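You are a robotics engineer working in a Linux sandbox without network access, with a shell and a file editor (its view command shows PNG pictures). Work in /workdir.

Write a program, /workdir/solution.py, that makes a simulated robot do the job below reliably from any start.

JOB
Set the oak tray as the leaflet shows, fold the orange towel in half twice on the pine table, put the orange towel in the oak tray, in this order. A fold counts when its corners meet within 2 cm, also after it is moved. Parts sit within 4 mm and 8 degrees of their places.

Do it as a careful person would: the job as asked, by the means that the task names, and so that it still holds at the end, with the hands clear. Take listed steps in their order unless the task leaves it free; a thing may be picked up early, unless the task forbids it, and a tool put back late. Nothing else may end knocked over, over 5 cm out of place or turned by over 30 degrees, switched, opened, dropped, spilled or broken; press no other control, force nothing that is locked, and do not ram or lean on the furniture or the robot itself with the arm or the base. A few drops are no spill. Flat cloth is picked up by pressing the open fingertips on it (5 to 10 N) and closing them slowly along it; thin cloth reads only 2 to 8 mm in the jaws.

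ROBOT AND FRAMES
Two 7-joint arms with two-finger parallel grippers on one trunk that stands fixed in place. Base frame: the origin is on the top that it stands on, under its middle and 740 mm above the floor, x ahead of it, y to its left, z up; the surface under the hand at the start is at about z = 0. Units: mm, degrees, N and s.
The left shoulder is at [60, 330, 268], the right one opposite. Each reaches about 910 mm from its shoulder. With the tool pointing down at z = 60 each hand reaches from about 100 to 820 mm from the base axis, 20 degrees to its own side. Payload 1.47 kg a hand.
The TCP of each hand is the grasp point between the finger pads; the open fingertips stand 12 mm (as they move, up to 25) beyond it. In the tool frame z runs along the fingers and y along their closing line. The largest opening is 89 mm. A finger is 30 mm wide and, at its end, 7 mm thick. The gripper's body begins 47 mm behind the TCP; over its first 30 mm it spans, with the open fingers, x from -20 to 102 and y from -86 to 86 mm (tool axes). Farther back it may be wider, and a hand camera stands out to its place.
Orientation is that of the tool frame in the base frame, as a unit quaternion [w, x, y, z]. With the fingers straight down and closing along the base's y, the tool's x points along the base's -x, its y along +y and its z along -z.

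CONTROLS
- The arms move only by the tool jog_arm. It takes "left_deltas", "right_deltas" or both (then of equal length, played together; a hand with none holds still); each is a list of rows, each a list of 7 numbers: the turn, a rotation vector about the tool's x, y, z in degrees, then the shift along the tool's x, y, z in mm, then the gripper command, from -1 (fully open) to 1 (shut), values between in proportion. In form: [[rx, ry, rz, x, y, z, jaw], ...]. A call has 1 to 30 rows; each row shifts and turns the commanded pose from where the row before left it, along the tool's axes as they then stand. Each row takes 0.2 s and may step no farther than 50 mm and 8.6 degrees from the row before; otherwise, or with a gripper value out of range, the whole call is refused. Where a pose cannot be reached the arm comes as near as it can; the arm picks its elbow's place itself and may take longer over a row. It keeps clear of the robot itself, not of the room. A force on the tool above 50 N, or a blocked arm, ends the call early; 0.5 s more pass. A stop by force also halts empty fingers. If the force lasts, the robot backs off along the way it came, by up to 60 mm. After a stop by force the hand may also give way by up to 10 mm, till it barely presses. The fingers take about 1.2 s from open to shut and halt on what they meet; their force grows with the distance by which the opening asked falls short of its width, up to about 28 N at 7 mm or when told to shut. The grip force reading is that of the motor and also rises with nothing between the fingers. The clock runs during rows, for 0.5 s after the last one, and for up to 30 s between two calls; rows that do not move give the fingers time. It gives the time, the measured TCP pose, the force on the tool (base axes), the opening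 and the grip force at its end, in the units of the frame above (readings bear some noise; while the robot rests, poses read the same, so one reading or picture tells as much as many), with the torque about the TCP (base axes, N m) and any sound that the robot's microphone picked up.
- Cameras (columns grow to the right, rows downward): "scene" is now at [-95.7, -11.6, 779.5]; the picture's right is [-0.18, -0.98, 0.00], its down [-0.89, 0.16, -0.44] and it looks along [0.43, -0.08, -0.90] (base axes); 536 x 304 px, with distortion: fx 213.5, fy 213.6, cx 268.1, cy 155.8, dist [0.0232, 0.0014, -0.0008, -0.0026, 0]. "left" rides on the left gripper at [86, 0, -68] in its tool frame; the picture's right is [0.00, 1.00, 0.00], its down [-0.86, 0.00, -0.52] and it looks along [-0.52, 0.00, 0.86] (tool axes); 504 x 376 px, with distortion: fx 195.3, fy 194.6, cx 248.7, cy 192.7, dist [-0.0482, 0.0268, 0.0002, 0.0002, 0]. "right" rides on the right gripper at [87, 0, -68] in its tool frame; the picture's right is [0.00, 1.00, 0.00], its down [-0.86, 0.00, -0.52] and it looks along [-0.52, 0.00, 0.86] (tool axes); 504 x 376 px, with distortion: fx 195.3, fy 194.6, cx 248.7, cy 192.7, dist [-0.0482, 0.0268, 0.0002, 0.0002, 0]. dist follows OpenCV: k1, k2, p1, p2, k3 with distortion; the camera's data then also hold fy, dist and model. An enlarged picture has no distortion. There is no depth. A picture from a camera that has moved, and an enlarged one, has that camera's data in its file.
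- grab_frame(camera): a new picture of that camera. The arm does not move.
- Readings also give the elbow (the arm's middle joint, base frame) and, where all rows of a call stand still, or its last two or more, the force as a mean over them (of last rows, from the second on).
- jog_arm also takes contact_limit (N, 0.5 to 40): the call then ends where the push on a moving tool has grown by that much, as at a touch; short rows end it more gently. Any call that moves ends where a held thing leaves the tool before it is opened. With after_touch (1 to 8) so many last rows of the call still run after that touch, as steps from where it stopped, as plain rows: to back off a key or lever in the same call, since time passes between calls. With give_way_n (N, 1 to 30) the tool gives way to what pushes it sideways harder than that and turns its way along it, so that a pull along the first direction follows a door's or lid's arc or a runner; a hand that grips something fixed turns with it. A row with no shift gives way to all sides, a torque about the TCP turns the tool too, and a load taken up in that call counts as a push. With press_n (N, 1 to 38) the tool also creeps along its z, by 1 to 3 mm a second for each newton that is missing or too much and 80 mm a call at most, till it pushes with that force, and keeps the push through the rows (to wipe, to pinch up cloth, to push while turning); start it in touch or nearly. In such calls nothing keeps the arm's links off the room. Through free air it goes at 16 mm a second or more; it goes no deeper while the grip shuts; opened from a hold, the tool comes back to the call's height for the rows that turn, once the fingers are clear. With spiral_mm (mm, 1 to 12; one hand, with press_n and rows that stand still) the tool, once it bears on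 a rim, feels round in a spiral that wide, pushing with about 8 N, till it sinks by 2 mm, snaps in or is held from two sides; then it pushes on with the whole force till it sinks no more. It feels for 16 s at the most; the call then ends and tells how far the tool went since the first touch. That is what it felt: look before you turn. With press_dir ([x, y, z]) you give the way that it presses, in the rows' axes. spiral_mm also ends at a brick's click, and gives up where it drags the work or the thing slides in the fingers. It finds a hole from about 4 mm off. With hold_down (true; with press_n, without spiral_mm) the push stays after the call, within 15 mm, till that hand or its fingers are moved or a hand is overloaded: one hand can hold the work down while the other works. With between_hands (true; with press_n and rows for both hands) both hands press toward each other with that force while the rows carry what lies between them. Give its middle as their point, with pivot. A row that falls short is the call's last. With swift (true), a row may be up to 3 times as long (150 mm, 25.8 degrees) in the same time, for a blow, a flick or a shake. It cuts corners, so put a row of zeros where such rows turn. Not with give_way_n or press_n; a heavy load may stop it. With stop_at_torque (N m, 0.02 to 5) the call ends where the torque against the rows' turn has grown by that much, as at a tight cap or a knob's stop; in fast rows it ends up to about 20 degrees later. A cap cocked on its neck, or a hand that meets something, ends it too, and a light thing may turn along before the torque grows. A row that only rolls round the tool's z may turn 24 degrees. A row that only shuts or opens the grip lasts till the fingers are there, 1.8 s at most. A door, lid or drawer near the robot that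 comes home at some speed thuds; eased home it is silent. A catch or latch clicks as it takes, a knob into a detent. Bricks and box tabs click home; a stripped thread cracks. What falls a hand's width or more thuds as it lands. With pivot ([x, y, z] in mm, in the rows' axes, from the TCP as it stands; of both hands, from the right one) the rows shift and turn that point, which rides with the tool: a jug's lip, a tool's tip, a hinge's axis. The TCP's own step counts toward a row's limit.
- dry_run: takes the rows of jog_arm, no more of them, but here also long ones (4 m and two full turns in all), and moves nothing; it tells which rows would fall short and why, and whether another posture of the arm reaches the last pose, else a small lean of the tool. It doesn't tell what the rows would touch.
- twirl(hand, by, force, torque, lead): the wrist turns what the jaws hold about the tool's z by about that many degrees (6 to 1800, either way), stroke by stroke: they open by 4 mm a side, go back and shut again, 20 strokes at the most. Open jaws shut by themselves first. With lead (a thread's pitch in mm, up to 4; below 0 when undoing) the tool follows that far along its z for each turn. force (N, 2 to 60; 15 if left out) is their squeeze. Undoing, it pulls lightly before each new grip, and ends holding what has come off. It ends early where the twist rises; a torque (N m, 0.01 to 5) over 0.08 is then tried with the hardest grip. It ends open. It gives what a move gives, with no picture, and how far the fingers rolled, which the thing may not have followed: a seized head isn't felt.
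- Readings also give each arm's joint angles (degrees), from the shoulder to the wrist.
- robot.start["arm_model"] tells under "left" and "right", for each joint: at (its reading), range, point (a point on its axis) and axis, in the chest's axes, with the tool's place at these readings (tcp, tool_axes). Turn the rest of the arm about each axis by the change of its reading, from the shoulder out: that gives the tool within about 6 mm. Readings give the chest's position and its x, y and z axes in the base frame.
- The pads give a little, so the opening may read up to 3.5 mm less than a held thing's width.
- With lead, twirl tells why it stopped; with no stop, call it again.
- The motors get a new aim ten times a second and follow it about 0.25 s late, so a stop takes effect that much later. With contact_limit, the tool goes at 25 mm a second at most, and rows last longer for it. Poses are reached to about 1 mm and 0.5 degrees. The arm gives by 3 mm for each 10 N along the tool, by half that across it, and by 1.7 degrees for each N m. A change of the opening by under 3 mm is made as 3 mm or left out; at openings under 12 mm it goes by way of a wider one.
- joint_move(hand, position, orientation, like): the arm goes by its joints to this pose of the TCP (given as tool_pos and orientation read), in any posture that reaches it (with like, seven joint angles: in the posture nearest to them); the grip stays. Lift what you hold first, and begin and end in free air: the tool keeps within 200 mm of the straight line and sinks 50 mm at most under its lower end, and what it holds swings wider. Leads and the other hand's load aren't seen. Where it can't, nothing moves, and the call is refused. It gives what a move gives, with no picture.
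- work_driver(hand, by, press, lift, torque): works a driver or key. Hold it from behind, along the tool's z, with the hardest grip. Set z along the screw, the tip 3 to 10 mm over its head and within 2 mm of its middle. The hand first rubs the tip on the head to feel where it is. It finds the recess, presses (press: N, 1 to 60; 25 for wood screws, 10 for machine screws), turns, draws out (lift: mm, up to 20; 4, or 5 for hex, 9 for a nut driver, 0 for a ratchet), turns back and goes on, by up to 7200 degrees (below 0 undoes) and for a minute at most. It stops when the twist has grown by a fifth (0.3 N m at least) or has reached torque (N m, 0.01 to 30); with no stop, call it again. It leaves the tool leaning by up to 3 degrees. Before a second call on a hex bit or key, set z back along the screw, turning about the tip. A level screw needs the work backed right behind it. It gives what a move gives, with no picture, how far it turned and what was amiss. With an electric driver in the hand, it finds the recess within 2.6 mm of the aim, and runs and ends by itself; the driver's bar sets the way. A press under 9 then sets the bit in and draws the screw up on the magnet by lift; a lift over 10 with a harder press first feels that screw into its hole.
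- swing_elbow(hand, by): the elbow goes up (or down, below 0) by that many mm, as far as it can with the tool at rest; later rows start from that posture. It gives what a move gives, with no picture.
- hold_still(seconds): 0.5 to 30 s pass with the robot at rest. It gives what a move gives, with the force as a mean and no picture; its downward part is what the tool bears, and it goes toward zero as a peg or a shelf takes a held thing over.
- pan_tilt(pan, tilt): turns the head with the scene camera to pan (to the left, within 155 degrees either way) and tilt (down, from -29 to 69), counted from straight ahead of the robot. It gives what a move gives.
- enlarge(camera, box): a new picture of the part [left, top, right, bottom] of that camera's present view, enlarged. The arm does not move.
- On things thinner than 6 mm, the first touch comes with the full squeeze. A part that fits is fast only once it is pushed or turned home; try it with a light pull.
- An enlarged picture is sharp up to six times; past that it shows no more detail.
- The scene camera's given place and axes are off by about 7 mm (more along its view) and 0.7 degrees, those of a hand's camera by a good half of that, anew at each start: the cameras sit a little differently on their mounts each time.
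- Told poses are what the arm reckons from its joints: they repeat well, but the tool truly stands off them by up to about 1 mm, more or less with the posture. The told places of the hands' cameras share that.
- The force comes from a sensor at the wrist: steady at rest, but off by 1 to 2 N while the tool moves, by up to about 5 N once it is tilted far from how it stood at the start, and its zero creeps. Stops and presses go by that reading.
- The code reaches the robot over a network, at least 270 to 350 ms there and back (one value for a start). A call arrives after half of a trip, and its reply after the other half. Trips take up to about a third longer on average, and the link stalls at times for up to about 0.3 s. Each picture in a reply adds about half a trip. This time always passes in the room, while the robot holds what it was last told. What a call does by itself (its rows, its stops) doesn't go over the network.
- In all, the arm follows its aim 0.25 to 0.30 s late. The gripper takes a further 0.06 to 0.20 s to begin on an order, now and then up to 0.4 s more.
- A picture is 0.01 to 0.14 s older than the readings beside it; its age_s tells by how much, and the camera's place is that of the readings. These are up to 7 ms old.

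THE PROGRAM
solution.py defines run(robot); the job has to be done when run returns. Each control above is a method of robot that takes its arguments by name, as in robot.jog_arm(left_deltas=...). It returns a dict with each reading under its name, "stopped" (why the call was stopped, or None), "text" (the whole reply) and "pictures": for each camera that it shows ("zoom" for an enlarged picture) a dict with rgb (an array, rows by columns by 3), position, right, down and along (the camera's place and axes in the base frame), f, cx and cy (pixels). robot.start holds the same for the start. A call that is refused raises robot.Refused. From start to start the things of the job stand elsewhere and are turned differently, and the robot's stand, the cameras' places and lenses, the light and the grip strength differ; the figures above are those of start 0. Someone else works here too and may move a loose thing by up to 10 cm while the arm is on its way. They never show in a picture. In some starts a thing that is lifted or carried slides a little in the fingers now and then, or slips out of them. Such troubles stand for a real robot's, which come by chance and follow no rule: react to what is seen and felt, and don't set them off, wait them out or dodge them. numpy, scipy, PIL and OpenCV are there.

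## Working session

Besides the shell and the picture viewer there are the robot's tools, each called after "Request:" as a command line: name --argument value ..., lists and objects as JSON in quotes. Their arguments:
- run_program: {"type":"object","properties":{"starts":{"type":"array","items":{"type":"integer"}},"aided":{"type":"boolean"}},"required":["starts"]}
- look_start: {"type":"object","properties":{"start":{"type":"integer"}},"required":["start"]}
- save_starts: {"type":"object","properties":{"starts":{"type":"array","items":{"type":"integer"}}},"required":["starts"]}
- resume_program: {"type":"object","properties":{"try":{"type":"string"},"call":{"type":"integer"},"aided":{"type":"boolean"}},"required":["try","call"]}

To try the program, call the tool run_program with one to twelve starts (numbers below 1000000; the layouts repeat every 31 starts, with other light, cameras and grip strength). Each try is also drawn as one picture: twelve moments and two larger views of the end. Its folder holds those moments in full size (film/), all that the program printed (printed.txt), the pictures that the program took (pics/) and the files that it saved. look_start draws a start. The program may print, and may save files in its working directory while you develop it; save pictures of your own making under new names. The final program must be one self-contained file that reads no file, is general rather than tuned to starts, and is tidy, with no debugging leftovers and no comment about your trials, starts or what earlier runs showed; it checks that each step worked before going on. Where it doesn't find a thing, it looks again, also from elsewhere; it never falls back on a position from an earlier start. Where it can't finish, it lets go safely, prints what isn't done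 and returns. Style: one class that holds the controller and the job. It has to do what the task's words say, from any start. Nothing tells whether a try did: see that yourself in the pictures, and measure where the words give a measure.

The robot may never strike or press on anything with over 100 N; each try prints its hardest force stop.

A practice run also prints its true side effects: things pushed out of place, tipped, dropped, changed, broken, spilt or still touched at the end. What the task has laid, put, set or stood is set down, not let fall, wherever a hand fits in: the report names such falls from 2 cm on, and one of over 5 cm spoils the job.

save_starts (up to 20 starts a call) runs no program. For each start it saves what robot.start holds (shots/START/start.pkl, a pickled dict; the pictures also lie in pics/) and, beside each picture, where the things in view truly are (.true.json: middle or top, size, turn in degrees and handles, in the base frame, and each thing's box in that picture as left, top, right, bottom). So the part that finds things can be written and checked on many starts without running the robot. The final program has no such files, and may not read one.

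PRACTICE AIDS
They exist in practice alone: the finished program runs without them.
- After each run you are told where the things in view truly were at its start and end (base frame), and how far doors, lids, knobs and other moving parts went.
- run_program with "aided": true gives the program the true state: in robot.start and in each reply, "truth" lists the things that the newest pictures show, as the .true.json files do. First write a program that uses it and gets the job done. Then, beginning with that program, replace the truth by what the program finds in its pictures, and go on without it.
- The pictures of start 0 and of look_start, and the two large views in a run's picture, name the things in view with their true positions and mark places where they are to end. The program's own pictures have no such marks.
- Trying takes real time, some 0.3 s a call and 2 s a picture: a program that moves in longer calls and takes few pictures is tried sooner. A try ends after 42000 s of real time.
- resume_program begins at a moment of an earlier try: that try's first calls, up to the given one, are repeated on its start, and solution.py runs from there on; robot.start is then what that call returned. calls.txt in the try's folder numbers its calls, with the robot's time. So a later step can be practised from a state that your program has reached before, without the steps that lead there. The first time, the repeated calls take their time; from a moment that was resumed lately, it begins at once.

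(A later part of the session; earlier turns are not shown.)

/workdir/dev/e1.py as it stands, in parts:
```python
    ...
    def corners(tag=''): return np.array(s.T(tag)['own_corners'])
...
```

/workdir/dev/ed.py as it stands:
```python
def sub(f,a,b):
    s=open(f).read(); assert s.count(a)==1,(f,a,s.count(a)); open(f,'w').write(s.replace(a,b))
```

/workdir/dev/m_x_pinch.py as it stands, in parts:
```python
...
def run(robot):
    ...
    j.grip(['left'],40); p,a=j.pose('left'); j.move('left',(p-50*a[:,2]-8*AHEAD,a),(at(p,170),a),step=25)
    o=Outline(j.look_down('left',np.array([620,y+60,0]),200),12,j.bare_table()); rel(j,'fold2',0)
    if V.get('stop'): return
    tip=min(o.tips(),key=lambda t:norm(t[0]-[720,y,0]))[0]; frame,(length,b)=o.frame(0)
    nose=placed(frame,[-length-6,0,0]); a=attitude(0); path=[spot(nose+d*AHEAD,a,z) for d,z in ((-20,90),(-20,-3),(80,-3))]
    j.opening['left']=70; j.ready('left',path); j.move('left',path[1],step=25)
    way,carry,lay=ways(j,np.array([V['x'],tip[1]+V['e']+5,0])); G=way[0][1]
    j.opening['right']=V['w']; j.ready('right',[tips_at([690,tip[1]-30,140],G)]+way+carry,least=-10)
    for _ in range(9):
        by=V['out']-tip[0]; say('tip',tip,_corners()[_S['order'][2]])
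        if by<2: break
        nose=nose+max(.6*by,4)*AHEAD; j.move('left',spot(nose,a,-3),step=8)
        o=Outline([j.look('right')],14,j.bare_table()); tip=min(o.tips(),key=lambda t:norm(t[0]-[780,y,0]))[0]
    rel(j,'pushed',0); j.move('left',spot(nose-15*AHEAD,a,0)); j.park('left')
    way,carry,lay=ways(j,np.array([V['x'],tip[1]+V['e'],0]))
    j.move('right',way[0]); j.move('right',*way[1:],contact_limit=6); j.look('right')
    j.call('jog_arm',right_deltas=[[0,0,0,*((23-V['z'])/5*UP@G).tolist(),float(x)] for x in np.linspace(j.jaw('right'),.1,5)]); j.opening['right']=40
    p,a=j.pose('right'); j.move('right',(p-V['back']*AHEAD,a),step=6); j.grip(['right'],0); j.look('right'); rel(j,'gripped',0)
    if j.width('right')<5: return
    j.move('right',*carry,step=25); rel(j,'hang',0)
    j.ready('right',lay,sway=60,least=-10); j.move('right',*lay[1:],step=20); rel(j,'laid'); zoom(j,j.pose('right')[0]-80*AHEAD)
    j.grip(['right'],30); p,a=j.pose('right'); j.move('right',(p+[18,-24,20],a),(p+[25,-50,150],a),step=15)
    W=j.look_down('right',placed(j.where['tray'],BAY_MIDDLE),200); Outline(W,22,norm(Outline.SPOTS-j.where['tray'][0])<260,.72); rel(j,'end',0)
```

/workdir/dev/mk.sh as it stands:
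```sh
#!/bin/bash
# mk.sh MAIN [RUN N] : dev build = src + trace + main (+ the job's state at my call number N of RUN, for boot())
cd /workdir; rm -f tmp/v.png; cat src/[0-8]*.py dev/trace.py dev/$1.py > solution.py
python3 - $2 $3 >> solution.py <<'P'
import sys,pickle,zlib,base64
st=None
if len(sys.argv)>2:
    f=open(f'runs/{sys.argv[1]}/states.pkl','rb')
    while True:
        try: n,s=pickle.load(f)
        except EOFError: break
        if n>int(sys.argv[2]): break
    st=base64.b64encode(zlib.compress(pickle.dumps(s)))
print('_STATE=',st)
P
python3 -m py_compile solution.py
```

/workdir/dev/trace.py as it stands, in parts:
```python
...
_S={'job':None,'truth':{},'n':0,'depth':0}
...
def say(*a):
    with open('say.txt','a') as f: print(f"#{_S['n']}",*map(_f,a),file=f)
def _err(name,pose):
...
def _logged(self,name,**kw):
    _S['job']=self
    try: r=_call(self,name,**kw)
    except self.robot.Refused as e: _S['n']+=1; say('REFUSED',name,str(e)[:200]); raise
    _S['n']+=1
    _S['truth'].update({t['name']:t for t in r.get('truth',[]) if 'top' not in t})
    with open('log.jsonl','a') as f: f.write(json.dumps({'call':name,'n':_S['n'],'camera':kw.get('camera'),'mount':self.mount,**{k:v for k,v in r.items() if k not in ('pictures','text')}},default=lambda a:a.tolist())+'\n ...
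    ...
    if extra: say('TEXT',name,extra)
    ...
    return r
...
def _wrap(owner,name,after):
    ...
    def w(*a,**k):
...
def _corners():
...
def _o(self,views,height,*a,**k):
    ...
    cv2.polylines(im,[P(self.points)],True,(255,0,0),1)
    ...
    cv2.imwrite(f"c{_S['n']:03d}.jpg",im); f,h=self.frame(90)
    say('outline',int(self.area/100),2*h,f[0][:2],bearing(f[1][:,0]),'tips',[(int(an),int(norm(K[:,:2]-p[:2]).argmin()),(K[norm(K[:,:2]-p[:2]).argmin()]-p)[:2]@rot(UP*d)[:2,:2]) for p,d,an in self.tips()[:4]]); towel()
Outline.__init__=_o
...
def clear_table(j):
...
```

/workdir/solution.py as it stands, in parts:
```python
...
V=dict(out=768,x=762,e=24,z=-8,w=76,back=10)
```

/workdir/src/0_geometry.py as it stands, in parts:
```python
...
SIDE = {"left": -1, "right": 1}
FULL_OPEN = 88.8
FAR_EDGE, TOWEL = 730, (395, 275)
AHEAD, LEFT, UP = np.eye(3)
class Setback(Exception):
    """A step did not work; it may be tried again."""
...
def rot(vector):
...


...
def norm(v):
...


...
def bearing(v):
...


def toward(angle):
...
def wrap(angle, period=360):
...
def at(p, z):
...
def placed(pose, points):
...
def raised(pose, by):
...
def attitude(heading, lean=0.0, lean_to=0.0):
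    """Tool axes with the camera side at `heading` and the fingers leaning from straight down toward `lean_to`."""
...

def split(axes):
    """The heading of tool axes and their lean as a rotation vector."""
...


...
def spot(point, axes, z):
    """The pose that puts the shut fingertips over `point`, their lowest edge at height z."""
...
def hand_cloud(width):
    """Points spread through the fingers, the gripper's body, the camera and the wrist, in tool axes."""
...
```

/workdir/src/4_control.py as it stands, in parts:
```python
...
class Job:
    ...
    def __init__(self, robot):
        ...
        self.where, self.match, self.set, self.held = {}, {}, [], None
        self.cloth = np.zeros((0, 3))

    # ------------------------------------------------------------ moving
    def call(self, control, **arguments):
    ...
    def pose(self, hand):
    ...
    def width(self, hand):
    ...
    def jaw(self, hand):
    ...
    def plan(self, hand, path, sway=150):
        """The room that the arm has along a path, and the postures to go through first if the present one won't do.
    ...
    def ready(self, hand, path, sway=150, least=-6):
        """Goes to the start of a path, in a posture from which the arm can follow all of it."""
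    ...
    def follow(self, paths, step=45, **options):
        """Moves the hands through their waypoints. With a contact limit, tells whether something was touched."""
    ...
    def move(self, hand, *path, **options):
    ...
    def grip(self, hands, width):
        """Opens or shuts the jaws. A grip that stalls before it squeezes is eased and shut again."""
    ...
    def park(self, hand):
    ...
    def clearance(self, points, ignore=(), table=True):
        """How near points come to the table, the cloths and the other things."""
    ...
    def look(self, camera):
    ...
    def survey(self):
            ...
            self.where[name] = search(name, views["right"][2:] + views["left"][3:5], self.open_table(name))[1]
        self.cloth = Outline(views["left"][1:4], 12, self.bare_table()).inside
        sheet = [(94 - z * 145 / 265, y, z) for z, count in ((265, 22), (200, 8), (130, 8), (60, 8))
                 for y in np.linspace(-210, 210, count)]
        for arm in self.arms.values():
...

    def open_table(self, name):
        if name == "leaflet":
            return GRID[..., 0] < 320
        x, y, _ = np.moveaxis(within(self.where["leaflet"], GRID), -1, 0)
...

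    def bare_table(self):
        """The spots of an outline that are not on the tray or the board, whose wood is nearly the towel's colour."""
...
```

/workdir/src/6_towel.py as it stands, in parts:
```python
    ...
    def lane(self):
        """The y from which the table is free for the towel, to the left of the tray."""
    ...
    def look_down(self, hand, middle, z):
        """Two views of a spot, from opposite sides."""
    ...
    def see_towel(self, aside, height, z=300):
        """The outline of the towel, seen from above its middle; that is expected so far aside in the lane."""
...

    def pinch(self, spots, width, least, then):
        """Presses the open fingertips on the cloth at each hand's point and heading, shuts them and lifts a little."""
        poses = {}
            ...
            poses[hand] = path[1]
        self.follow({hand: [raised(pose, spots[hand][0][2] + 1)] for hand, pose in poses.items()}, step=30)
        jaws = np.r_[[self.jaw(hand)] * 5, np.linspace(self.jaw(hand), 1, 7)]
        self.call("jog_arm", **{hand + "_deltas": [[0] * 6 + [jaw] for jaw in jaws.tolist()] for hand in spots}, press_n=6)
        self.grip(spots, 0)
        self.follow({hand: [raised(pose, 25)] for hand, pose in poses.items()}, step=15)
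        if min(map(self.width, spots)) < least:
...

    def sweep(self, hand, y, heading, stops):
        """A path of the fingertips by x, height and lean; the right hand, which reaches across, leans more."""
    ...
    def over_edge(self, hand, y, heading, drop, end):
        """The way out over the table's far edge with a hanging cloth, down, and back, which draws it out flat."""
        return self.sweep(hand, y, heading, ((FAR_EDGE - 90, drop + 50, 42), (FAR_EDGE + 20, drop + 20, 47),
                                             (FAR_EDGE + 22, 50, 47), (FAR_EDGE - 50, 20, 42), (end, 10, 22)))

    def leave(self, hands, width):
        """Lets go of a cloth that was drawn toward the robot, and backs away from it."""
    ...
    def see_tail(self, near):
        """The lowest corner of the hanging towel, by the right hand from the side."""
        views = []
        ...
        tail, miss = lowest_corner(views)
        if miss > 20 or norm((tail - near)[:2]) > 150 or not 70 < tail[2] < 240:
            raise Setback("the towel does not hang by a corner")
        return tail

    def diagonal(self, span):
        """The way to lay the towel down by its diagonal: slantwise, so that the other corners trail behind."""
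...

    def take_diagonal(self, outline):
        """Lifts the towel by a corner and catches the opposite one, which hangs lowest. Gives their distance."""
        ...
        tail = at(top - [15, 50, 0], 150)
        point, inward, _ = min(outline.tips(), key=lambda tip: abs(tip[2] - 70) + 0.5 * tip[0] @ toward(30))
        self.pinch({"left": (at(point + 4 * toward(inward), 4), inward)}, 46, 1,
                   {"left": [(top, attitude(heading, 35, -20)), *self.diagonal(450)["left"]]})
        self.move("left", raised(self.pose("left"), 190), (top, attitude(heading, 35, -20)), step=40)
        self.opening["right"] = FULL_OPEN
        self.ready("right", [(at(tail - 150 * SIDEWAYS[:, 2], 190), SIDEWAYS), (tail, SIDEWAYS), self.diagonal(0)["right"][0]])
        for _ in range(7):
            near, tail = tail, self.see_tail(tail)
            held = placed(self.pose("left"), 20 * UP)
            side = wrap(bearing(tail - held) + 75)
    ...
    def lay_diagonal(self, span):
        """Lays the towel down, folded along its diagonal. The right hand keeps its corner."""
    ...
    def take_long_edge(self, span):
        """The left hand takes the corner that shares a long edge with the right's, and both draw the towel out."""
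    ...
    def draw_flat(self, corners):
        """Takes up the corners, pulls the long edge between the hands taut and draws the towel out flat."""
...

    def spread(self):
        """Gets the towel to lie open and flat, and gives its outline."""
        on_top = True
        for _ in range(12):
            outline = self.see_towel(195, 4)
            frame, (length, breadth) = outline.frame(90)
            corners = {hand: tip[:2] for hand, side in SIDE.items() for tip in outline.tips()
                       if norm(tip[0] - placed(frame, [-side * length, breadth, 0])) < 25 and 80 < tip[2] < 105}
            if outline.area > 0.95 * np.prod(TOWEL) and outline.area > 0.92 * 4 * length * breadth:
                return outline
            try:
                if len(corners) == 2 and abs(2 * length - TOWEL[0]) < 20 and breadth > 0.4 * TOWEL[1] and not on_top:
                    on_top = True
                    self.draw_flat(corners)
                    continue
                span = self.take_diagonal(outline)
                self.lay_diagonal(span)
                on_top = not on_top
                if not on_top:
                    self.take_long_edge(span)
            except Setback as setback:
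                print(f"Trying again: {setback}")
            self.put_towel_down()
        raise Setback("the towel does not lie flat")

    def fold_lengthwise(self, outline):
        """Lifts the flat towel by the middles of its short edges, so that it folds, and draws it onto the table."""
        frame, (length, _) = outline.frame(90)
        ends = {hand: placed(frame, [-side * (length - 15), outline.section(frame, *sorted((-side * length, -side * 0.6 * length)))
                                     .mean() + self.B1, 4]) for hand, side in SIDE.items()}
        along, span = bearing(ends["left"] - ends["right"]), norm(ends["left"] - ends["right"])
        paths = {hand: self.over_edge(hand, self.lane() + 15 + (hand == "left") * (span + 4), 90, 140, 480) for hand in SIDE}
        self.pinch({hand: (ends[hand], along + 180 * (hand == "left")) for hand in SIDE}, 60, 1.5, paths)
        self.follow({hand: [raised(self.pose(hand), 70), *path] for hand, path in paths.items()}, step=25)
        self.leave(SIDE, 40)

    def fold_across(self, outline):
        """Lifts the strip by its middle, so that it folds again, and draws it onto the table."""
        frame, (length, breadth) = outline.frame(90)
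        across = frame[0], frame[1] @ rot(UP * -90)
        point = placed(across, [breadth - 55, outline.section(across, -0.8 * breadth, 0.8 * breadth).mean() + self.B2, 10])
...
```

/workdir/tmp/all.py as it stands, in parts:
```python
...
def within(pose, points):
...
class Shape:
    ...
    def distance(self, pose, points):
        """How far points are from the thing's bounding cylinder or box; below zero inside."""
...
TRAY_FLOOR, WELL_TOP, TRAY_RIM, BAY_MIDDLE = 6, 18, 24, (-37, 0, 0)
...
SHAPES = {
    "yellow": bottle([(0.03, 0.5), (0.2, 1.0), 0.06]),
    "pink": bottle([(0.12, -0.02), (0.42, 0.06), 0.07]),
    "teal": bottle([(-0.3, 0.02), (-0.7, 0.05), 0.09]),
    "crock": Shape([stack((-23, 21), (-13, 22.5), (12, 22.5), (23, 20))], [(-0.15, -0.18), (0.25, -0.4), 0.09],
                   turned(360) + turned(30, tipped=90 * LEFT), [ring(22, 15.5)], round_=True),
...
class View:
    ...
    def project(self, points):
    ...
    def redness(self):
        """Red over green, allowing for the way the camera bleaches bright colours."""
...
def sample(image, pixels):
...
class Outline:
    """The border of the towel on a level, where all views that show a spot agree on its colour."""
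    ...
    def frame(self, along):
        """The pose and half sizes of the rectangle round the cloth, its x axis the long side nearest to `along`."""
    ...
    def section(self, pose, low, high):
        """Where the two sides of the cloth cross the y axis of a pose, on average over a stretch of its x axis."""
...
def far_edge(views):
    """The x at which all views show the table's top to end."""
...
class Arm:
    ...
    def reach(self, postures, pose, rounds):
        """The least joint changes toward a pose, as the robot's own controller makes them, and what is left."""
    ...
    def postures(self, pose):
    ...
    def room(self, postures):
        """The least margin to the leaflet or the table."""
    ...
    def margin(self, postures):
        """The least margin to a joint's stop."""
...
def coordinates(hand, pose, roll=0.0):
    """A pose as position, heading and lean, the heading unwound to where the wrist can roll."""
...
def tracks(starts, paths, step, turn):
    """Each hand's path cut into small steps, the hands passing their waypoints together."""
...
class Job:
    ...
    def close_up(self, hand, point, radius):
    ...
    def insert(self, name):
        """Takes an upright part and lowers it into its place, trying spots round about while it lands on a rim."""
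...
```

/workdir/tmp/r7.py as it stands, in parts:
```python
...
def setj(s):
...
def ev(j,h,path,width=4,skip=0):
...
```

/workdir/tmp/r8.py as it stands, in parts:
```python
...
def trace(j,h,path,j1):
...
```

```bash
cd /workdir && cp -r src tmp/src_072 && python3 - <<'E'
import sys; sys.path.insert(0,'dev')
from ed import sub
f='src/6_towel.py'
sub('src/0_geometry.py','FAR_EDGE, TOWEL = 730, (395, 275)','TOWEL = 395, 275')
sub('src/4_control.py','''        self.cloth = np.zeros((0, 3))
''','''        self.cloth, self.edge, self.missed = np.zeros((0, 3)), None, []
''')
sub('src/4_control.py','''        self.cloth = Outline(views["left"][1:4], 12, self.bare_table()).inside
''','''        self.cloth = Outline(views["left"][1:4], 12, self.bare_table()).inside
        self.edge = far_edge(views["left"] + views["right"])
''')
sub('src/4_control.py','GRID[..., 0] < 320','GRID[..., 0] < 240')
sub(f,'''    def pinch(self, spots, width, least, then):
        """Presses the open fingertips on the cloth at each hand's point and heading, shuts them and lifts a little."""''',
'''    def pinch(self, spots, width, least, then, gathered=0, shut=0):
        """Presses the open fingertips on the cloth at each hand's point and heading, gathers it and lifts a little."""''')
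sub(f,'''np.linspace(self.jaw(hand), 1, 7)]''','''np.linspace(self.jaw(hand), 1 - 2 * gathered / FULL_OPEN, 7)]''')
sub(f,'''        self.grip(spots, 0)
''','''        if gathered:
            self.opening.update(dict.fromkeys(spots, gathered))
            self.follow(touching)
        self.grip(spots, shut)
''')
sub(f,'''        self.follow({hand: [raised(pose, spots[hand][0][2] + 1)] for hand, pose in poses.items()}, step=30)
''','''        touching = {hand: [raised(pose, spots[hand][0][2] + 1)] for hand, pose in poses.items()}
        self.follow(touching, step=30)
''')
sub(f,'''        return self.sweep(hand, y, heading, ((FAR_EDGE - 90, drop + 50, 42), (FAR_EDGE + 20, drop + 20, 47),
                                             (FAR_EDGE + 22, 50, 47), (FAR_EDGE - 50, 20, 42), (end, 10, 22)))''',
'''        stops = (-90, drop + 50, 45), (34, drop + 30, 54), (36, 50, 54), (-50, 22, 45)
        return self.sweep(hand, y, heading, [(self.edge + x, z, lean) for x, z, lean in stops] + [(end, 10, 22)])''')
sub(f,'''        if miss > 20 or norm((tail - near)[:2]) > 150 or not 70 < tail[2] < 240:
            raise Setback("the towel does not hang by a corner")
        return tail
''','''        return tail if miss < 20 and norm((tail - near)[:2]) < 130 and 70 < tail[2] < 240 else None
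''')
sub(f,'''        """The lowest corner of the hanging towel, by the right hand from the side."""''','''        """The lowest corner of the hanging towel, if the right hand sees it from the side."""''')
sub(f,'''        point, inward, _ = min(outline.tips(), key=lambda tip: abs(tip[2] - 70) + 0.5 * tip[0] @ toward(30))
        self.pinch({"left": (at(point + 4 * toward(inward), 4), inward)}, 46, 1,
                   {"left": [(top, attitude(heading, 35, -20)), *self.diagonal(450)["left"]]})
''','''        point, inward, _ = self.best_tip(outline)
        self.missed.append(point)
        self.pinch({"left": (at(point + (1 + 3 * len(self.missed)) * toward(inward), 4), inward)}, 46, 1,
                   {"left": [(top, attitude(heading, 35, -20)), *self.diagonal(450)["left"]]})
        self.missed.clear()
''')
sub(f,'''        for _ in range(7):
            near, tail = tail, self.see_tail(tail)
''','''        for _ in range(9):
            near, tail = tail, self.see_tail(tail)
            if tail is None:
                top, tail = top - 80 * UP, near
                if top[2] < 420:
                    break
                self.move("left", (top, attitude(heading, 35, -20)))
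                continue
''')
sub(f,'''    def take_diagonal(self, outline):''','''    def best_tip(self, outline):
        """The corner to lift by: a sharp one that lies free and has not been missed before."""
        away = toward(-60 if outline.area > 0.75 * np.prod(TOWEL) else 30)

        def drawback(tip):
            cramped = min(SHAPES[name].distance(self.where[name], at(tip[0], 4)) for name in ("tray", "board")) < 25
            misses = sum(norm(tip[0] - point) < 30 for point in self.missed)
            return abs(tip[2] - 70) + 0.5 * tip[0] @ away + 150 * (cramped + misses + (tip[0][0] > self.edge - 15))

        return min(outline.tips() or [(outline.middle, 0, 0)], key=drawback)

    def take_diagonal(self, outline):''')
s=open(f).read(); s=s[:s.index('    def spread(self):')]+'''    def spread(self):
        """Gets the towel to lie open and flat, and gives its outline."""
        drawn_again = False
        for _ in range(12):
            outline = self.see_towel(195, 4)
            tips = [outline.corner(90, *signs) for signs in ((-1, 1), (1, 1), (1, -1), (-1, -1))]
            sides = [norm(tips[i][0] - tips[i - 3][0]) - TOWEL[i % 2] for i in range(4)]
            square = [62 < tip[2] < 116 for tip in tips]
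            if outline.area > 0.92 * np.prod(TOWEL) and all(square) and -28 < min(sides[0] + 12, *sides[1:]) <= max(sides) < 15:
                return outline
            try:
                drawn_again = not drawn_again and outline.area > 0.75 * np.prod(TOWEL) and all(square[:2]) and -45 < sides[0] < 5
                if drawn_again:
                    self.draw_flat({"right": tips[0][:2], "left": tips[1][:2]})
                    continue
                span = self.take_diagonal(outline)
                self.lay_diagonal(span)
                if span > 400:
                    self.take_long_edge(span)
            except Setback as setback:
                print(f"Trying again: {setback}")
            self.put_towel_down()
        raise Setback("the towel does not lie flat")

    def fold_lengthwise(self, outline):
        """Lifts the flat towel by the middles of its short edges, so that it folds, and draws it onto the table."""
        middles = {hand: (outline.corner(90, -side, 1)[0] + outline.corner(90, -side, -1)[0]) / 2 for hand, side in SIDE.items()}
        along = bearing(middles["left"] - middles["right"])
        ends = {hand: outline.points[norm(outline.points - middles[hand]).argmin()] + 15 * side * toward(along) + 4 * UP
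                for hand, side in SIDE.items()}
        span = norm(ends["left"] - ends["right"])
        paths = {hand: self.over_edge(hand, self.lane() + 15 + (hand == "left") * (span + 4), 90, 140, 480) for hand in SIDE}
        self.pinch({hand: (ends[hand], along + 180 * (hand == "left")) for hand in SIDE}, 60, 1.5, paths)
        self.follow({hand: [raised(self.pose(hand), 70), *path] for hand, path in paths.items()}, step=25)
        self.leave(SIDE, 40)
        return self.see_towel(195, 8)

    def fold_across(self, outline):
        """Lifts the strip by the middle of its open side, so that it folds again, and draws it onto the table."""
        frame, (_, breadth) = outline.frame(90)
        across = frame[0], frame[1] @ rot(UP * -90)
        middle, open_side = outline.section(across, 0.1 * breadth, 0.8 * breadth).mean(), -outline.section(frame, -30, 30)[0]
        y = min(self.lane() + 50, 95)
        stops = (-80, 40, 280, 32), (35, 25, 255, 40), (38, 15, 50, 40), (-50, 5, 20, 32), (-195, 0, 10, 22)
        path = [spot([self.edge + x, y + aside], attitude(-90, lean), z) for x, aside, z, lean in stops]
        self.pinch({"left": (placed(across, [open_side - self.V[0], middle, 10]), bearing(across[1][:, 0]))}, self.V[1], 6, {"left": path},
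                   *self.V[2:])
        self.move("left", raised(self.pose("left"), 170), *path, step=25)
        self.grip(["left"], 40)
        position, axes = self.pose("left")
        self.move("left", (position - 50 * axes[:, 2] - 8 * AHEAD, axes), (at(position, 170), axes), step=25)
        return Outline(self.look_down("left", np.array([self.edge - 120, y + 5, 0]), 200), 12, self.bare_table())

    def corner_way(self, corner):
        """The right hand's way to the corners that overhang the table: one finger goes under them and lifts them."""
        axes = rot(LEFT * -8) @ attitude(0, 45, 90)
        stops = (-50, -30, 135), (25, -15, 60), (25, 50, -12), (25, 42, 19), (13, 42, 19)
        return [spot([self.edge + x, corner[1] + y], axes, z) for x, y, z in stops]

    def lift_way(self, corner):
        """The way up from there, till the folded towel hangs from its corners."""
        stops = (0, 42, 75, 0.3), (-85, 45, 185, 0.75), (-165, 45, 305, 1)
        return [spot([self.edge + x, corner[1] + y], carrying(0, 40, share), z) for x, y, z, share in stops]

    def bay_ways(self):
        """The ways to lay the hanging towel along the tray's bay, toward either end of it, that keep clear of the parts."""
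        tray = self.where["tray"]
        stops = (235, 305, 1), (235, 235, 1), (165, 185, 0.85), (70, 108, 0.5), (20, 51, 0.2), (0, 23, 0)
        for along in bearing(tray[1][:, 1]) + np.array([180, 0]):
            end = placed(tray, BAY_MIDDLE) + rot(UP * along) @ [84, -22, 0]
            for lean in (40, 32, 24, 16):
                way = [spot(end - back * toward(along - 18), carrying(along, lean, share), z) for back, z, share in stops]
                if self.clearance(np.concatenate([placed(pose, hand_cloud(30)) for pose in way[-2:]])) > 4:
                    break
            yield way

    def push_to_edge(self, outline):
        """Pushes the folded towel till its corners overhang the table's far edge, and gives their place."""
        frame, (length, _) = outline.frame(0)
        corner, fold, axes = outline.corner(0, 1, -1)[0], placed(frame, [-length - 6, -8, 0]), attitude(8)
        path = [spot(fold + shift * AHEAD, axes, z) for shift, z in ((-20, 90), (-20, -3), (80, -3))]
        self.opening.update(left=70, right=84)
        self.ready("left", path)
        self.move("left", path[1], step=25)
        self.ready("right", self.corner_way(corner) + self.lift_way(corner), least=-10)
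        for _ in range(9):
            fold = fold + max(0.6 * (self.edge + 27 - corner[0]), 4) * AHEAD
            self.move("left", spot(fold, axes, -3), step=8)
            tips = Outline([self.look("right")], 14, self.bare_table()).tips()
            corner = min([tip[0] for tip in tips], key=lambda tip: norm(tip - corner - 20 * AHEAD), default=corner)
            if corner[0] > self.edge + 24 or fold[0] + 2 * length > self.edge + 75:
                break
        self.move("left", spot(fold - 15 * AHEAD, axes, 0))
        self.park("left")
        return corner

    def lay_in_tray(self, corner):
        """Takes the folded towel by all four corners, so that they stay together, and lays it in the tray."""
        way = self.corner_way(corner)
        self.move("right", way[1])
        self.move("right", way[2], contact_limit=6)
        shift = (way[3][0] - self.pose("right")[0]) / 5 @ way[3][1]
        self.call("jog_arm", right_deltas=[[0, 0, 0, *shift.tolist(), jaw] for jaw in np.linspace(-0.9, 0.1, 5).tolist()])
        self.opening["right"] = 40
        self.move("right", way[4], step=6)
        self.grip(["right"], 0)
        if not 8 < self.width("right") < 19:
            raise Setback("the jaws did not get all four layers")
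        self.move("right", *self.lift_way(corner), step=25)
        self.cloth = np.zeros((0, 3))
        way = max(self.bay_ways(), key=lambda way: min(self.plan("right", way, 60)[0], 0))
        self.ready("right", way, sway=60, least=-10)
        self.move("right", *way[1:], step=20)
        self.grip(["right"], 30)
        position, axes = self.pose("right")
        self.move("right", *[(position + rot(UP * split(axes)[0]) @ shift, axes) for shift in ([18, -24, 20], [25, -40, 150])],
                  step=15)

    def see_bay(self):
        """The outline of what lies of the towel in and on the tray."""
        self.park("left")
        views = self.look_down("right", placed(self.where["tray"], BAY_MIDDLE), 200)
        return Outline(views, 22, SHAPES["tray"].distance(self.where["tray"], Outline.SPOTS + 4 * UP) < 40, 0.72)

    def out_of_tray(self):
        """Brings the towel back from the tray to the table."""
        middle = placed(self.where["tray"], BAY_MIDDLE)
        heading = wrap(bearing(self.where["tray"][1][:, 0]) - 45, 180) + 45
        path = [spot(middle, attitude(heading), 290), self.sweep("right", self.lane() + 60, 80, [(560, 290, 25)])[0]]
        self.pinch({"right": (at(middle, 25), heading)}, 70, 1, {"right": path})
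        self.move("right", *path, step=25)
        self.put_towel_down()

    def put_towel_down(self):
        """Lays down what the hands hold of the towel, so that a held corner stands out, and lets go."""
        hands, y = [hand for hand in SIDE if self.opening[hand] < 20], self.lane()
        holding = {hand: self.pose(hand) for hand in hands if self.width(hand) > 1}
        stops = {"left": ((y + 220, 130), (y + 350, 12)), "right": ((y + 60, 130), (y + 30, 12))}
        if any(position[2] > 70 or position[0] > self.edge - 70 for position, _ in holding.values()):
            for hand in set(SIDE) - set(holding):
                self.grip([hand], FULL_OPEN)
                self.park(hand)
            height = max(250, *(position[2] for position, _ in holding.values()))
            paths = {hand: [self.sweep(hand, at_y, 80, [(580, z, 25)])[0] for at_y, z in ((stops[hand][0][0], height), *stops[hand])]
                     for hand in holding}
            for hand, path in paths.items():
                self.ready(hand, [self.pose(hand), *path], sway=60, least=-12)
            self.follow(paths, step=30)
        if hands:
            with contextlib.suppress(Setback):
                self.leave(hands, 50)
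'''
open(f,'w').write(s)
sub('src/0_geometry.py','''def split(axes):''','''def carrying(along, lean, share):
    """Tool axes that hold a cloth by its side, from lying (share 0) along a bearing to hanging (share 1)."""
    return attitude(along + 70 * share, lean + (65 - lean) * share, along + 90 - 20 * share)


def split(axes):''')
E
cat > tmp/r41.py <<'E'
from r7 import *
for s in range(31):
    j=setj(s); j.edge=740; y=min(j.lane()+50,95); c=np.array([765,y-62,0]); W=j.corner_way(c)+j.lift_way(c)
    stops = (-80, 40, 280, 32), (35, 25, 255, 40), (38, 15, 50, 40), (-50, 5, 20, 32), (-195, 0, 10, 22)
    path = [spot([740 + x, y + aside], attitude(-90, lean), z) for x, aside, z, lean in stops]
    pd=[j.sweep('right',j.lane()+a,80,[(580,z,25)])[0] for a,z in ((60,250),(60,130),(30,12))]
    print(s,int(j.lane()),int(bearing(j.where['tray'][1][:,0])),'L',ev(j,'left',path,40),'R',ev(j,'right',W,60),'pd',ev(j,'right',pd),*[f"| {norm(split(w[-1][1])[1]):.0f} "+ev(j,'right',w,30)+' '+ev(j,'right',W+w,30)[:7] for w in j.bay_ways()])
E
python3 tmp/r41.py
```

```text
0 -46 83 L  91/  7@151 g 47 R  17/ 11@136 g 21 pd  55/ 28@147 g 67 | 40  55/ 20@ 64 g  9  20/ 10 | 16 none -12/-78
1 3 -173 L  90/ 16@141 g 49 R  17/  1@142 g 36 pd  57/ 18@157 g 61 | 40 none  17/-86 | 16  57/ 27@142 g  3  17/  1
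2 -16 89 L 107/ 12@145 g 39 R  10/  5@139 g 15 pd  23/ 22@153 g 60 | 40  26/ 25@ 43 g  9  10/  5 | 16 none -32/-97
3 -43 178 L 107/  8@151 g 41 R  17/ 10@136 g -3 pd  26/ 27@148 g 58 | 40 none  -9/-12 | 16  26/ 22@149 g  3  17/ 10
4 18 89 L  50/ 18@138 g 40 R  18/ -3@144 g 14 pd  90/ 15@160 g 62 | 40  84/ 24@ 78 g  9  18/ -3 | 16 none  29/-11
5 55 89 L  77/ 22@134 g 30 R  24/-14@150 g 21 pd  59/  7@168 g 62 | 40  61/ 23@ 84 g  9  24/-14 | 16 none   5/-12
6 39 89 L  45/ 22@135 g 39 R  21/-11@147 g 14 pd 104/ 10@165 g 60 | 40  82/ 25@ 82 g  9  21/-11 | 16 none  16/-12
7 12 88 L 106/ 17@140 g 41 R  13/ -1@143 g 29 pd  31/ 16@159 g 63 | 40  37/ 20@ 74 g  9  13/ -1 | 16 none -32/-83
8 59 80 L  65/ 22@134 g 31 R  24/-15@150 g 14 pd  77/  6@169 g 69 | 40  68/ 22@ 85 g  9  24/-15 | 16 none -35/-10
9 -28 175 L  99/ 10@148 g 44 R  16/  7@138 g 16 pd  50/ 24@151 g 63 | 40 none -51/-92 | 16  50/ 20@151 g  3  16/  7
10 -9 89 L  78/ 13@144 g 41 R  17/  4@140 g 33 pd  66/ 21@154 g 62 | 40  52/ 20@ 35 g  9  17/  4 | 16 none   5/-11
11 12 91 L  93/ 17@140 g 40 R  18/ -1@143 g 29 pd  54/ 16@159 g 62 | 40  56/ 22@ 75 g  9  18/ -1 | 16 none -15/-90
12 50 89 L  69/ 22@134 g 35 R  24/-15@150 g 17 pd  71/  8@167 g 62 | 40  73/ 23@ 84 g  9  24/-15 | 16 none  11/-12
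13 -12 94 L  35/ 13@145 g 46 R  17/  4@140 g 30 pd 104/ 21@154 g 63 | 40  94/ 27@ 46 g  9  18/  4 | 16 none  38/-86
14 39 97 L  54/ 22@135 g 53 R  21/-11@147 g 33 pd  89/ 10@165 g 64 | 40  90/ 26@ 76 g  9  21/-11 | 16 none  14/-93
15 0 84 L  55/ 15@142 g 46 R  17/  2@141 g 16 pd  85/ 19@156 g 67 | 40  79/ 20@ 73 g  9  17/  2 | 16 none  35/-11
16 -55 91 L  99/  6@153 g 41 R  18/ 12@135 g 14 pd  38/ 30@145 g 62 | 40  36/ 28@ 48 g  9  21/ 11 | 16 none -66/-10
17 79 91 L  42/ 22@134 g  8 R  24/-15@150 g 22 pd  95/  1@174 g 62 | 40  78/ 25@ 88 g  9  24/-15 | 16 none  26/-98
18 70 94 L  84/ 22@134 g 24 R  24/-15@150 g 33 pd  53/  3@172 g 63 | 40  57/ 23@ 82 g  9  24/-15 | 16 none  -7/-10
19 65 91 L  43/ 22@134 g 21 R  24/-15@150 g 17 pd 105/  4@171 g 62 | 40  80/ 25@ 86 g  9  24/-15 | 16 none  25/-99
20 21 86 L  59/ 19@138 g 44 R  18/ -4@144 g 17 pd  87/ 14@161 g 64 | 40  79/ 21@ 77 g  9  18/ -4 | 16 none   9/-10
21 40 87 L  95/ 21@134 g 42 R  22/-11@148 g 24 pd  54/ 10@165 g 63 | 40  58/ 20@ 80 g  9  22/-11 | 16 none  -4/-11
22 41 -91 L  51/ 22@134 g 49 R  23/-12@148 g 26 pd  95/ 10@165 g 57 | 40 none  -3/-14 | 16  97/ 25@ 96 g  3  23/-12
23 -46 -83 L  73/  7@151 g 49 R  17/ 11@136 g 27 pd  71/ 28@147 g 63 | 40 none -44/-70 | 16  71/ 25@ 72 g  3  20/ 10
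24 40 88 L  59/ 21@134 g 41 R  22/-12@148 g 14 pd  82/ 10@165 g 63 | 40  79/ 23@ 82 g  9  22/-12 | 16 none  20/-12
25 13 91 L  33/ 17@140 g 40 R  18/ -2@143 g 21 pd 104/ 16@159 g 62 | 40  87/ 24@ 76 g  9  18/ -2 | 16 none  21/-89
26 -73 94 L  93/  2@157 g 46 R  21/ 14@133 g 27 pd  52/ 33@141 g 63 | 40  52/ 32@ 60 g  9  24/ 12 | 16 none  -3/-71
27 47 -94 L  51/ 22@134 g 49 R  24/-14@150 g  2 pd  91/  8@167 g 61 | 40 none -10/-13 | 16  94/ 24@101 g  3  24/-14
28 17 89 L  41/ 18@139 g 38 R  18/ -2@144 g 19 pd 104/ 15@160 g 60 | 40  85/ 23@ 77 g  9  18/ -2 | 16 none  24/-10
29 40 -2 L  54/ 21@134 g 42 R  22/-11@148 g 33 pd  89/ 10@165 g 59 | 40  85/-15@160 g  9  20/-13 | 16  90/ 19@148 g  3  22/-11
30 4 89 L  23/ 16@141 g 40 R  18/  1@142 g 14 pd 104/ 18@157 g 62 | 40  86/ 23@ 75 g  9  18/  1 | 16 none  27/-10
```

```bash
cd /workdir && cat > tmp/r42.py <<'E'
from r7 import *
j=setj(5); j.edge=740; c=np.array([765,33,0]); W=j.corner_way(c)+j.lift_way(c); a=j.arms['right']; print(a.range.T)
for p in W:
    Q=a.postures(p); Q=Q[Q[:,0]>95]
    if len(Q): k=np.minimum(a.margin(Q),a.room(Q)).argmax(); print(p[0].round(),Q[k].round(),a.margin(Q)[k].round(),a.room(Q)[k].round(),Q[:,0].min().round(),Q[:,0].max().round())
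    else: print(p[0],'none')
Q=a.postures(W[0]); Q=Q[[abs(Q[:,0]-150).argmin()]]
for p,q in zip(W,W[1:]):
    for t in tracks({'right':coordinates('right',p)},{'right':[q]},50,12)['right']: Q,m=a.reach(Q,t,3)
    print(Q.round(),m.round(),a.room(Q).round())
E
python3 tmp/r42.py
```

```text
[[-175. -116. -175.   25. -175.    3. -175.]
 [ 175.   36.  175.  181.  175.  178.  175.]]
[688. -15. 157.] [148. -85. -92.  84. -57.  51.  38.] 27.0 61.0 148.0 175.0
[763.   0.  82.] [166. -94. -91.  52. -56.  56.  23.] 9.0 59.0 166.0 175.0
[762.5  65.3   9.7] none
[762.5  57.3  40.7] none
[751.  57.  41.] [175. -96. -96.  47. -53.  50.  22.] 0.0 44.0 175.0 175.0
[738.  57.  98.] [169. -91. -95.  55. -51.  51.   9.] 6.0 58.0 169.0 175.0
[649.  57. 207.] [147. -89. -90.  96. -71.  33.   1.] 27.0 61.0 147.0 171.0
[567.  57. 325.] [138. -85. -79. 113. -86.  33.   5.] 30.0 61.0 95.0 171.0
[[ 168.  -83. -112.   54.  -29.   48.   15.]] [0.] [59.]
[[ 189.  -95. -113.   24.  -27.   52.    8.]] [1.] [24.]
[[ 198.  -96. -106.    6.  -31.   62.    6.]] [7.] [31.]
[[ 204.  -97. -105.   -4.  -31.   66.    4.]] [0.] [22.]
[[ 208.  -94. -104.  -13.  -30.   74.  -13.]] [0.] [15.]
[[ 235.  -93. -105.  -56.  -22.   83.  -50.]] [0.] [-36.]
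[[ 249.  -90. -115.  -75.  -22.   88.  -62.]] [0.] [-58.]
```

```bash
cd /workdir && cat > tmp/r41.py <<'E'
from r7 import *
def cw(j,c,rise,lean):
    axes = rot(LEFT * -rise) @ attitude(0, lean, 90)
    return [spot([740 + x, c[1] + y], axes, z-10*abs(axes[2,0])) for x, y, z in ((-50, -30, 135), (20, 0, 60), (20,25,-9),(20, 50, -9), (20, 42, 20), (12, 42, 20))]
for s in (26,3,2,1,4,6,27,5,18,17):
    j=setj(s); j.edge=740; y=min(j.lane()+40,95); c=np.array([765,y-62,0])
    print(s,int(j.lane()),int(c[1]),int(placed(j.where['tray'],SHAPES['tray'].points)[:,0].max()),*[ev(j,'right',cw(j,c,r,l)+j.lift_way(c),70) for r,l in ((8,42),(14,42),(20,42),(26,42),(14,46),(20,46))],sep=' | ')
E
python3 tmp/r41.py
```

```text
26 | -73 | -95 | 721 |  27/ 17@132 g 26 |  22/ 18@131 g 18 |  21/ 13@134 g 11 |  18/ 11@136 g  6 |  21/ 14@134 g 14 |  18/ 12@135 g  7
3 | -43 | -65 | 739 |  18/ 13@136 g -2 |  20/ 14@135 g -5 |  17/ 11@138 g -5 |  13/  8@139 g -4 |  18/ 11@137 g -5 |  14/  9@138 g -5
2 | -16 | -38 | 717 |  12/  8@139 g 17 |  15/ 12@137 g  9 |  14/  9@141 g  2 |   9/  6@143 g -5 |  14/  9@139 g  7 |  11/  7@141 g  3
1 | 3 | -18 | 710 |  25/  4@142 g 35 |  14/  9@139 g 29 |  10/  7@142 g 23 |   6/  4@146 g 16 |  11/  7@141 g 22 |   8/  6@143 g 17
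4 | 18 | -3 | 719 |  25/  1@144 g 16 |  12/  7@141 g  9 |   8/  5@144 g  2 |   3/  2@147 g -5 |   9/  6@142 g  5 |   7/  4@145 g  1
6 | 39 | 17 | 721 |  25/ -4@146 g 14 |  12/  3@144 g  8 |   3/  4@144 g  2 |  -0/ -0@150 g -5 |   4/  3@143 g  3 |   2/  2@147 g -1
27 | 47 | 25 | 741 |  26/ -7@148 g -3 |  13/  1@145 g -4 |   3/  3@145 g -4 |  -3/ -1@151 g -4 |   3/  2@144 g -4 |   2/  1@148 g -4
5 | 55 | 33 | 711 |  27/-10@149 g 19 |  12/ -1@146 g 14 |   3/  1@147 g  6 |  -3/ -2@152 g  1 |   2/ -0@145 g 12 |   0/ -0@149 g  6
18 | 70 | 33 | 705 |  27/-10@149 g 37 |  12/ -1@146 g 29 |   2/  2@146 g 21 |  -3/ -2@152 g 13 |   2/ -0@145 g 26 |  -0/  0@148 g 19
17 | 79 | 33 | 713 |  27/-10@149 g 21 |  12/ -1@146 g 15 |   2/  2@146 g  7 |  -3/ -2@152 g  2 |   2/ -0@145 g 13 |  -0/  0@148 g  6
```

```bash
cd /workdir && python3 - <<'E'
import sys; sys.path.insert(0,'dev')
from ed import sub
f='src/6_towel.py'
sub(f,'''        axes = rot(LEFT * -8) @ attitude(0, 45, 90)
        stops = (-50, -30, 135), (25, -15, 60), (25, 50, -12), (25, 42, 19), (13, 42, 19)
        return [spot([self.edge + x, corner[1] + y], axes, z) for x, y, z in stops]
''','''        axes = rot(LEFT * -np.interp(corner[1], [-40, 30], [8, 17])) @ attitude(0, 42, 90)
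        origin = np.array([self.edge + 20, corner[1], 0]) - 25 * axes[:, 2]
        gap = SHAPES["tray"].distance(self.where["tray"], placed((origin + 40 * LEFT, axes), hand_cloud(84))).min()
        stops = (-70, -30, 138), (0, 0, 63), (0, 25, -6), (0, 50, -6), (0, 42, 23), (-8, 42, 23)
        return [(origin + max(0, 2 - gap) * AHEAD + stop, axes) for stop in stops]
''')
sub(f,'''        self.move("right", way[2], contact_limit=6)
        shift = (way[3][0] - self.pose("right")[0]) / 5 @ way[3][1]''','''        self.move("right", *way[2:4], contact_limit=6)
        shift = (way[4][0] - self.pose("right")[0]) / 5 @ way[4][1]''')
sub(f,'self.move("right", way[4], step=6)','self.move("right", way[5], step=6)')
sub(f,'y = min(self.lane() + 50, 95)','y = self.lane() + np.interp(self.lane(), [20, 75], [42, 16])')
sub(f,'self.edge + 27 - corner[0]','self.edge + 25 - corner[0]')
sub(f,'corner[0] > self.edge + 24','corner[0] > self.edge + 22')
sub('dev/trace.py',"    _S['job']=self\n","    _S['job']=self\n    if time.time()-_S.setdefault('t0',time.time())>60*_S.get('cap',1e3): raise RuntimeError('dev stop')\n")
sub('dev/trace.py',"""f"#{_S['n']}",""","""f"#{_S['n']}",*([f"{(time.time()-_S['t0'])/60:.0f}min"] if a[0] in ('RESULT','FLAT','CLEARED') else []),""")
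sub('dev/trace.py',"say('outline',int(self.area/100),2*h,","say('outline',int(self.area/100),2*h,float(np.median(sample(views[-1].redness(),views[-1].project(self.inside[None]+height*UP)))),")
E
cat > dev/m_t.py <<'E'
_S['max']=8; _S['cap']=66
def fine(j,tag,*more):
    k=_corners()[_S['order']]
    if tag=='fold1': say('RESULT',tag,k[1]-k[0],k[3]-k[2],*more)
    else: d=max(norm((a-b)[:2]) for a in k for b in k); say('RESULT',tag,int(d),(k-k.mean(0)*[1,1,0]).round().astype(int),k.mean(0)[:2].astype(int),*more); return d
def _after_grip(r,j,hs,w):
    if _S.get('tag')=='2' and w<20: j.close_up('left',placed(j.pose('left'),[20,0,14]),45); say('w',j.width('left'))
    if _S.get('tag')=='3' and w==0: j.look('right'); fine(j,'gripped')
_wrap(Job,'grip',_after_grip)
_mv=Job.move
def _m(j,h,*p,**k):
    r=_mv(j,h,*p,**k)
    if _S.get('tag')=='3' and 'contact_limit' in k: j.look('right')
    return r
Job.move=_m
@guarded
def run(robot):
    j = Job(robot); clear_table(j); say('CLEARED',j.edge,j.lane()); seed=int(round(sum(robot.start['left_tool_pos'])*10))
    for cycle in range(4):
        j.V=VS[(seed+cycle)%len(VS)]
        try:
            o=j.spread(); k=_corners(); far=np.argsort(k[:,0])[2:].tolist(); _S['order']=sorted(range(4),key=lambda i:(k[i,1]>k[:,1].mean(),i in far)); say('FLAT')
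            o=j.fold_lengthwise(o); f,(l,b)=o.frame(90); fine(j,'fold1',np.ptp(o.section(f,-l,-.6*l)),np.ptp(o.section(f,.6*l,l)))
            _S['tag']='2'; o=j.fold_across(o); _S['tag']=''
            if fine(j,'fold2',j.V)>40: continue
            c=j.push_to_edge(o); fine(j,'pushed',c[:2]); _S['tag']='3'; j.lay_in_tray(c); _S['tag']=''; j.see_bay()
            fine(j,'end',within(j.where['tray'],_S['truth']['orange towel']['corners'])[:,:2].astype(int)-BAY_MIDDLE[:2])
            j.out_of_tray(); j.cloth=np.array([[570,j.lane()+100,0]])
        except Setback:
            _S['tag']=''; j.put_towel_down()
VS=[(20,86,32,12),(20,86,32,0),(30,86,32,0)]
E
cat > dev/tw.sh <<'E'
#!/bin/bash
# tw.sh RUN : towel results
for d in /workdir/runs/$1_start${2:-*}; do echo "== ${d##*start}"; grep -E "${3:-RESULT|FLAT|CRASH|Error|CLEARED}" $d/say.txt | sed 's/RESULT //; s/\.0\b//g; s/\.00/0/g' | cut -c1-${4:-150}; done
E
dev/mk.sh m_t
```

```text
(no output)
```

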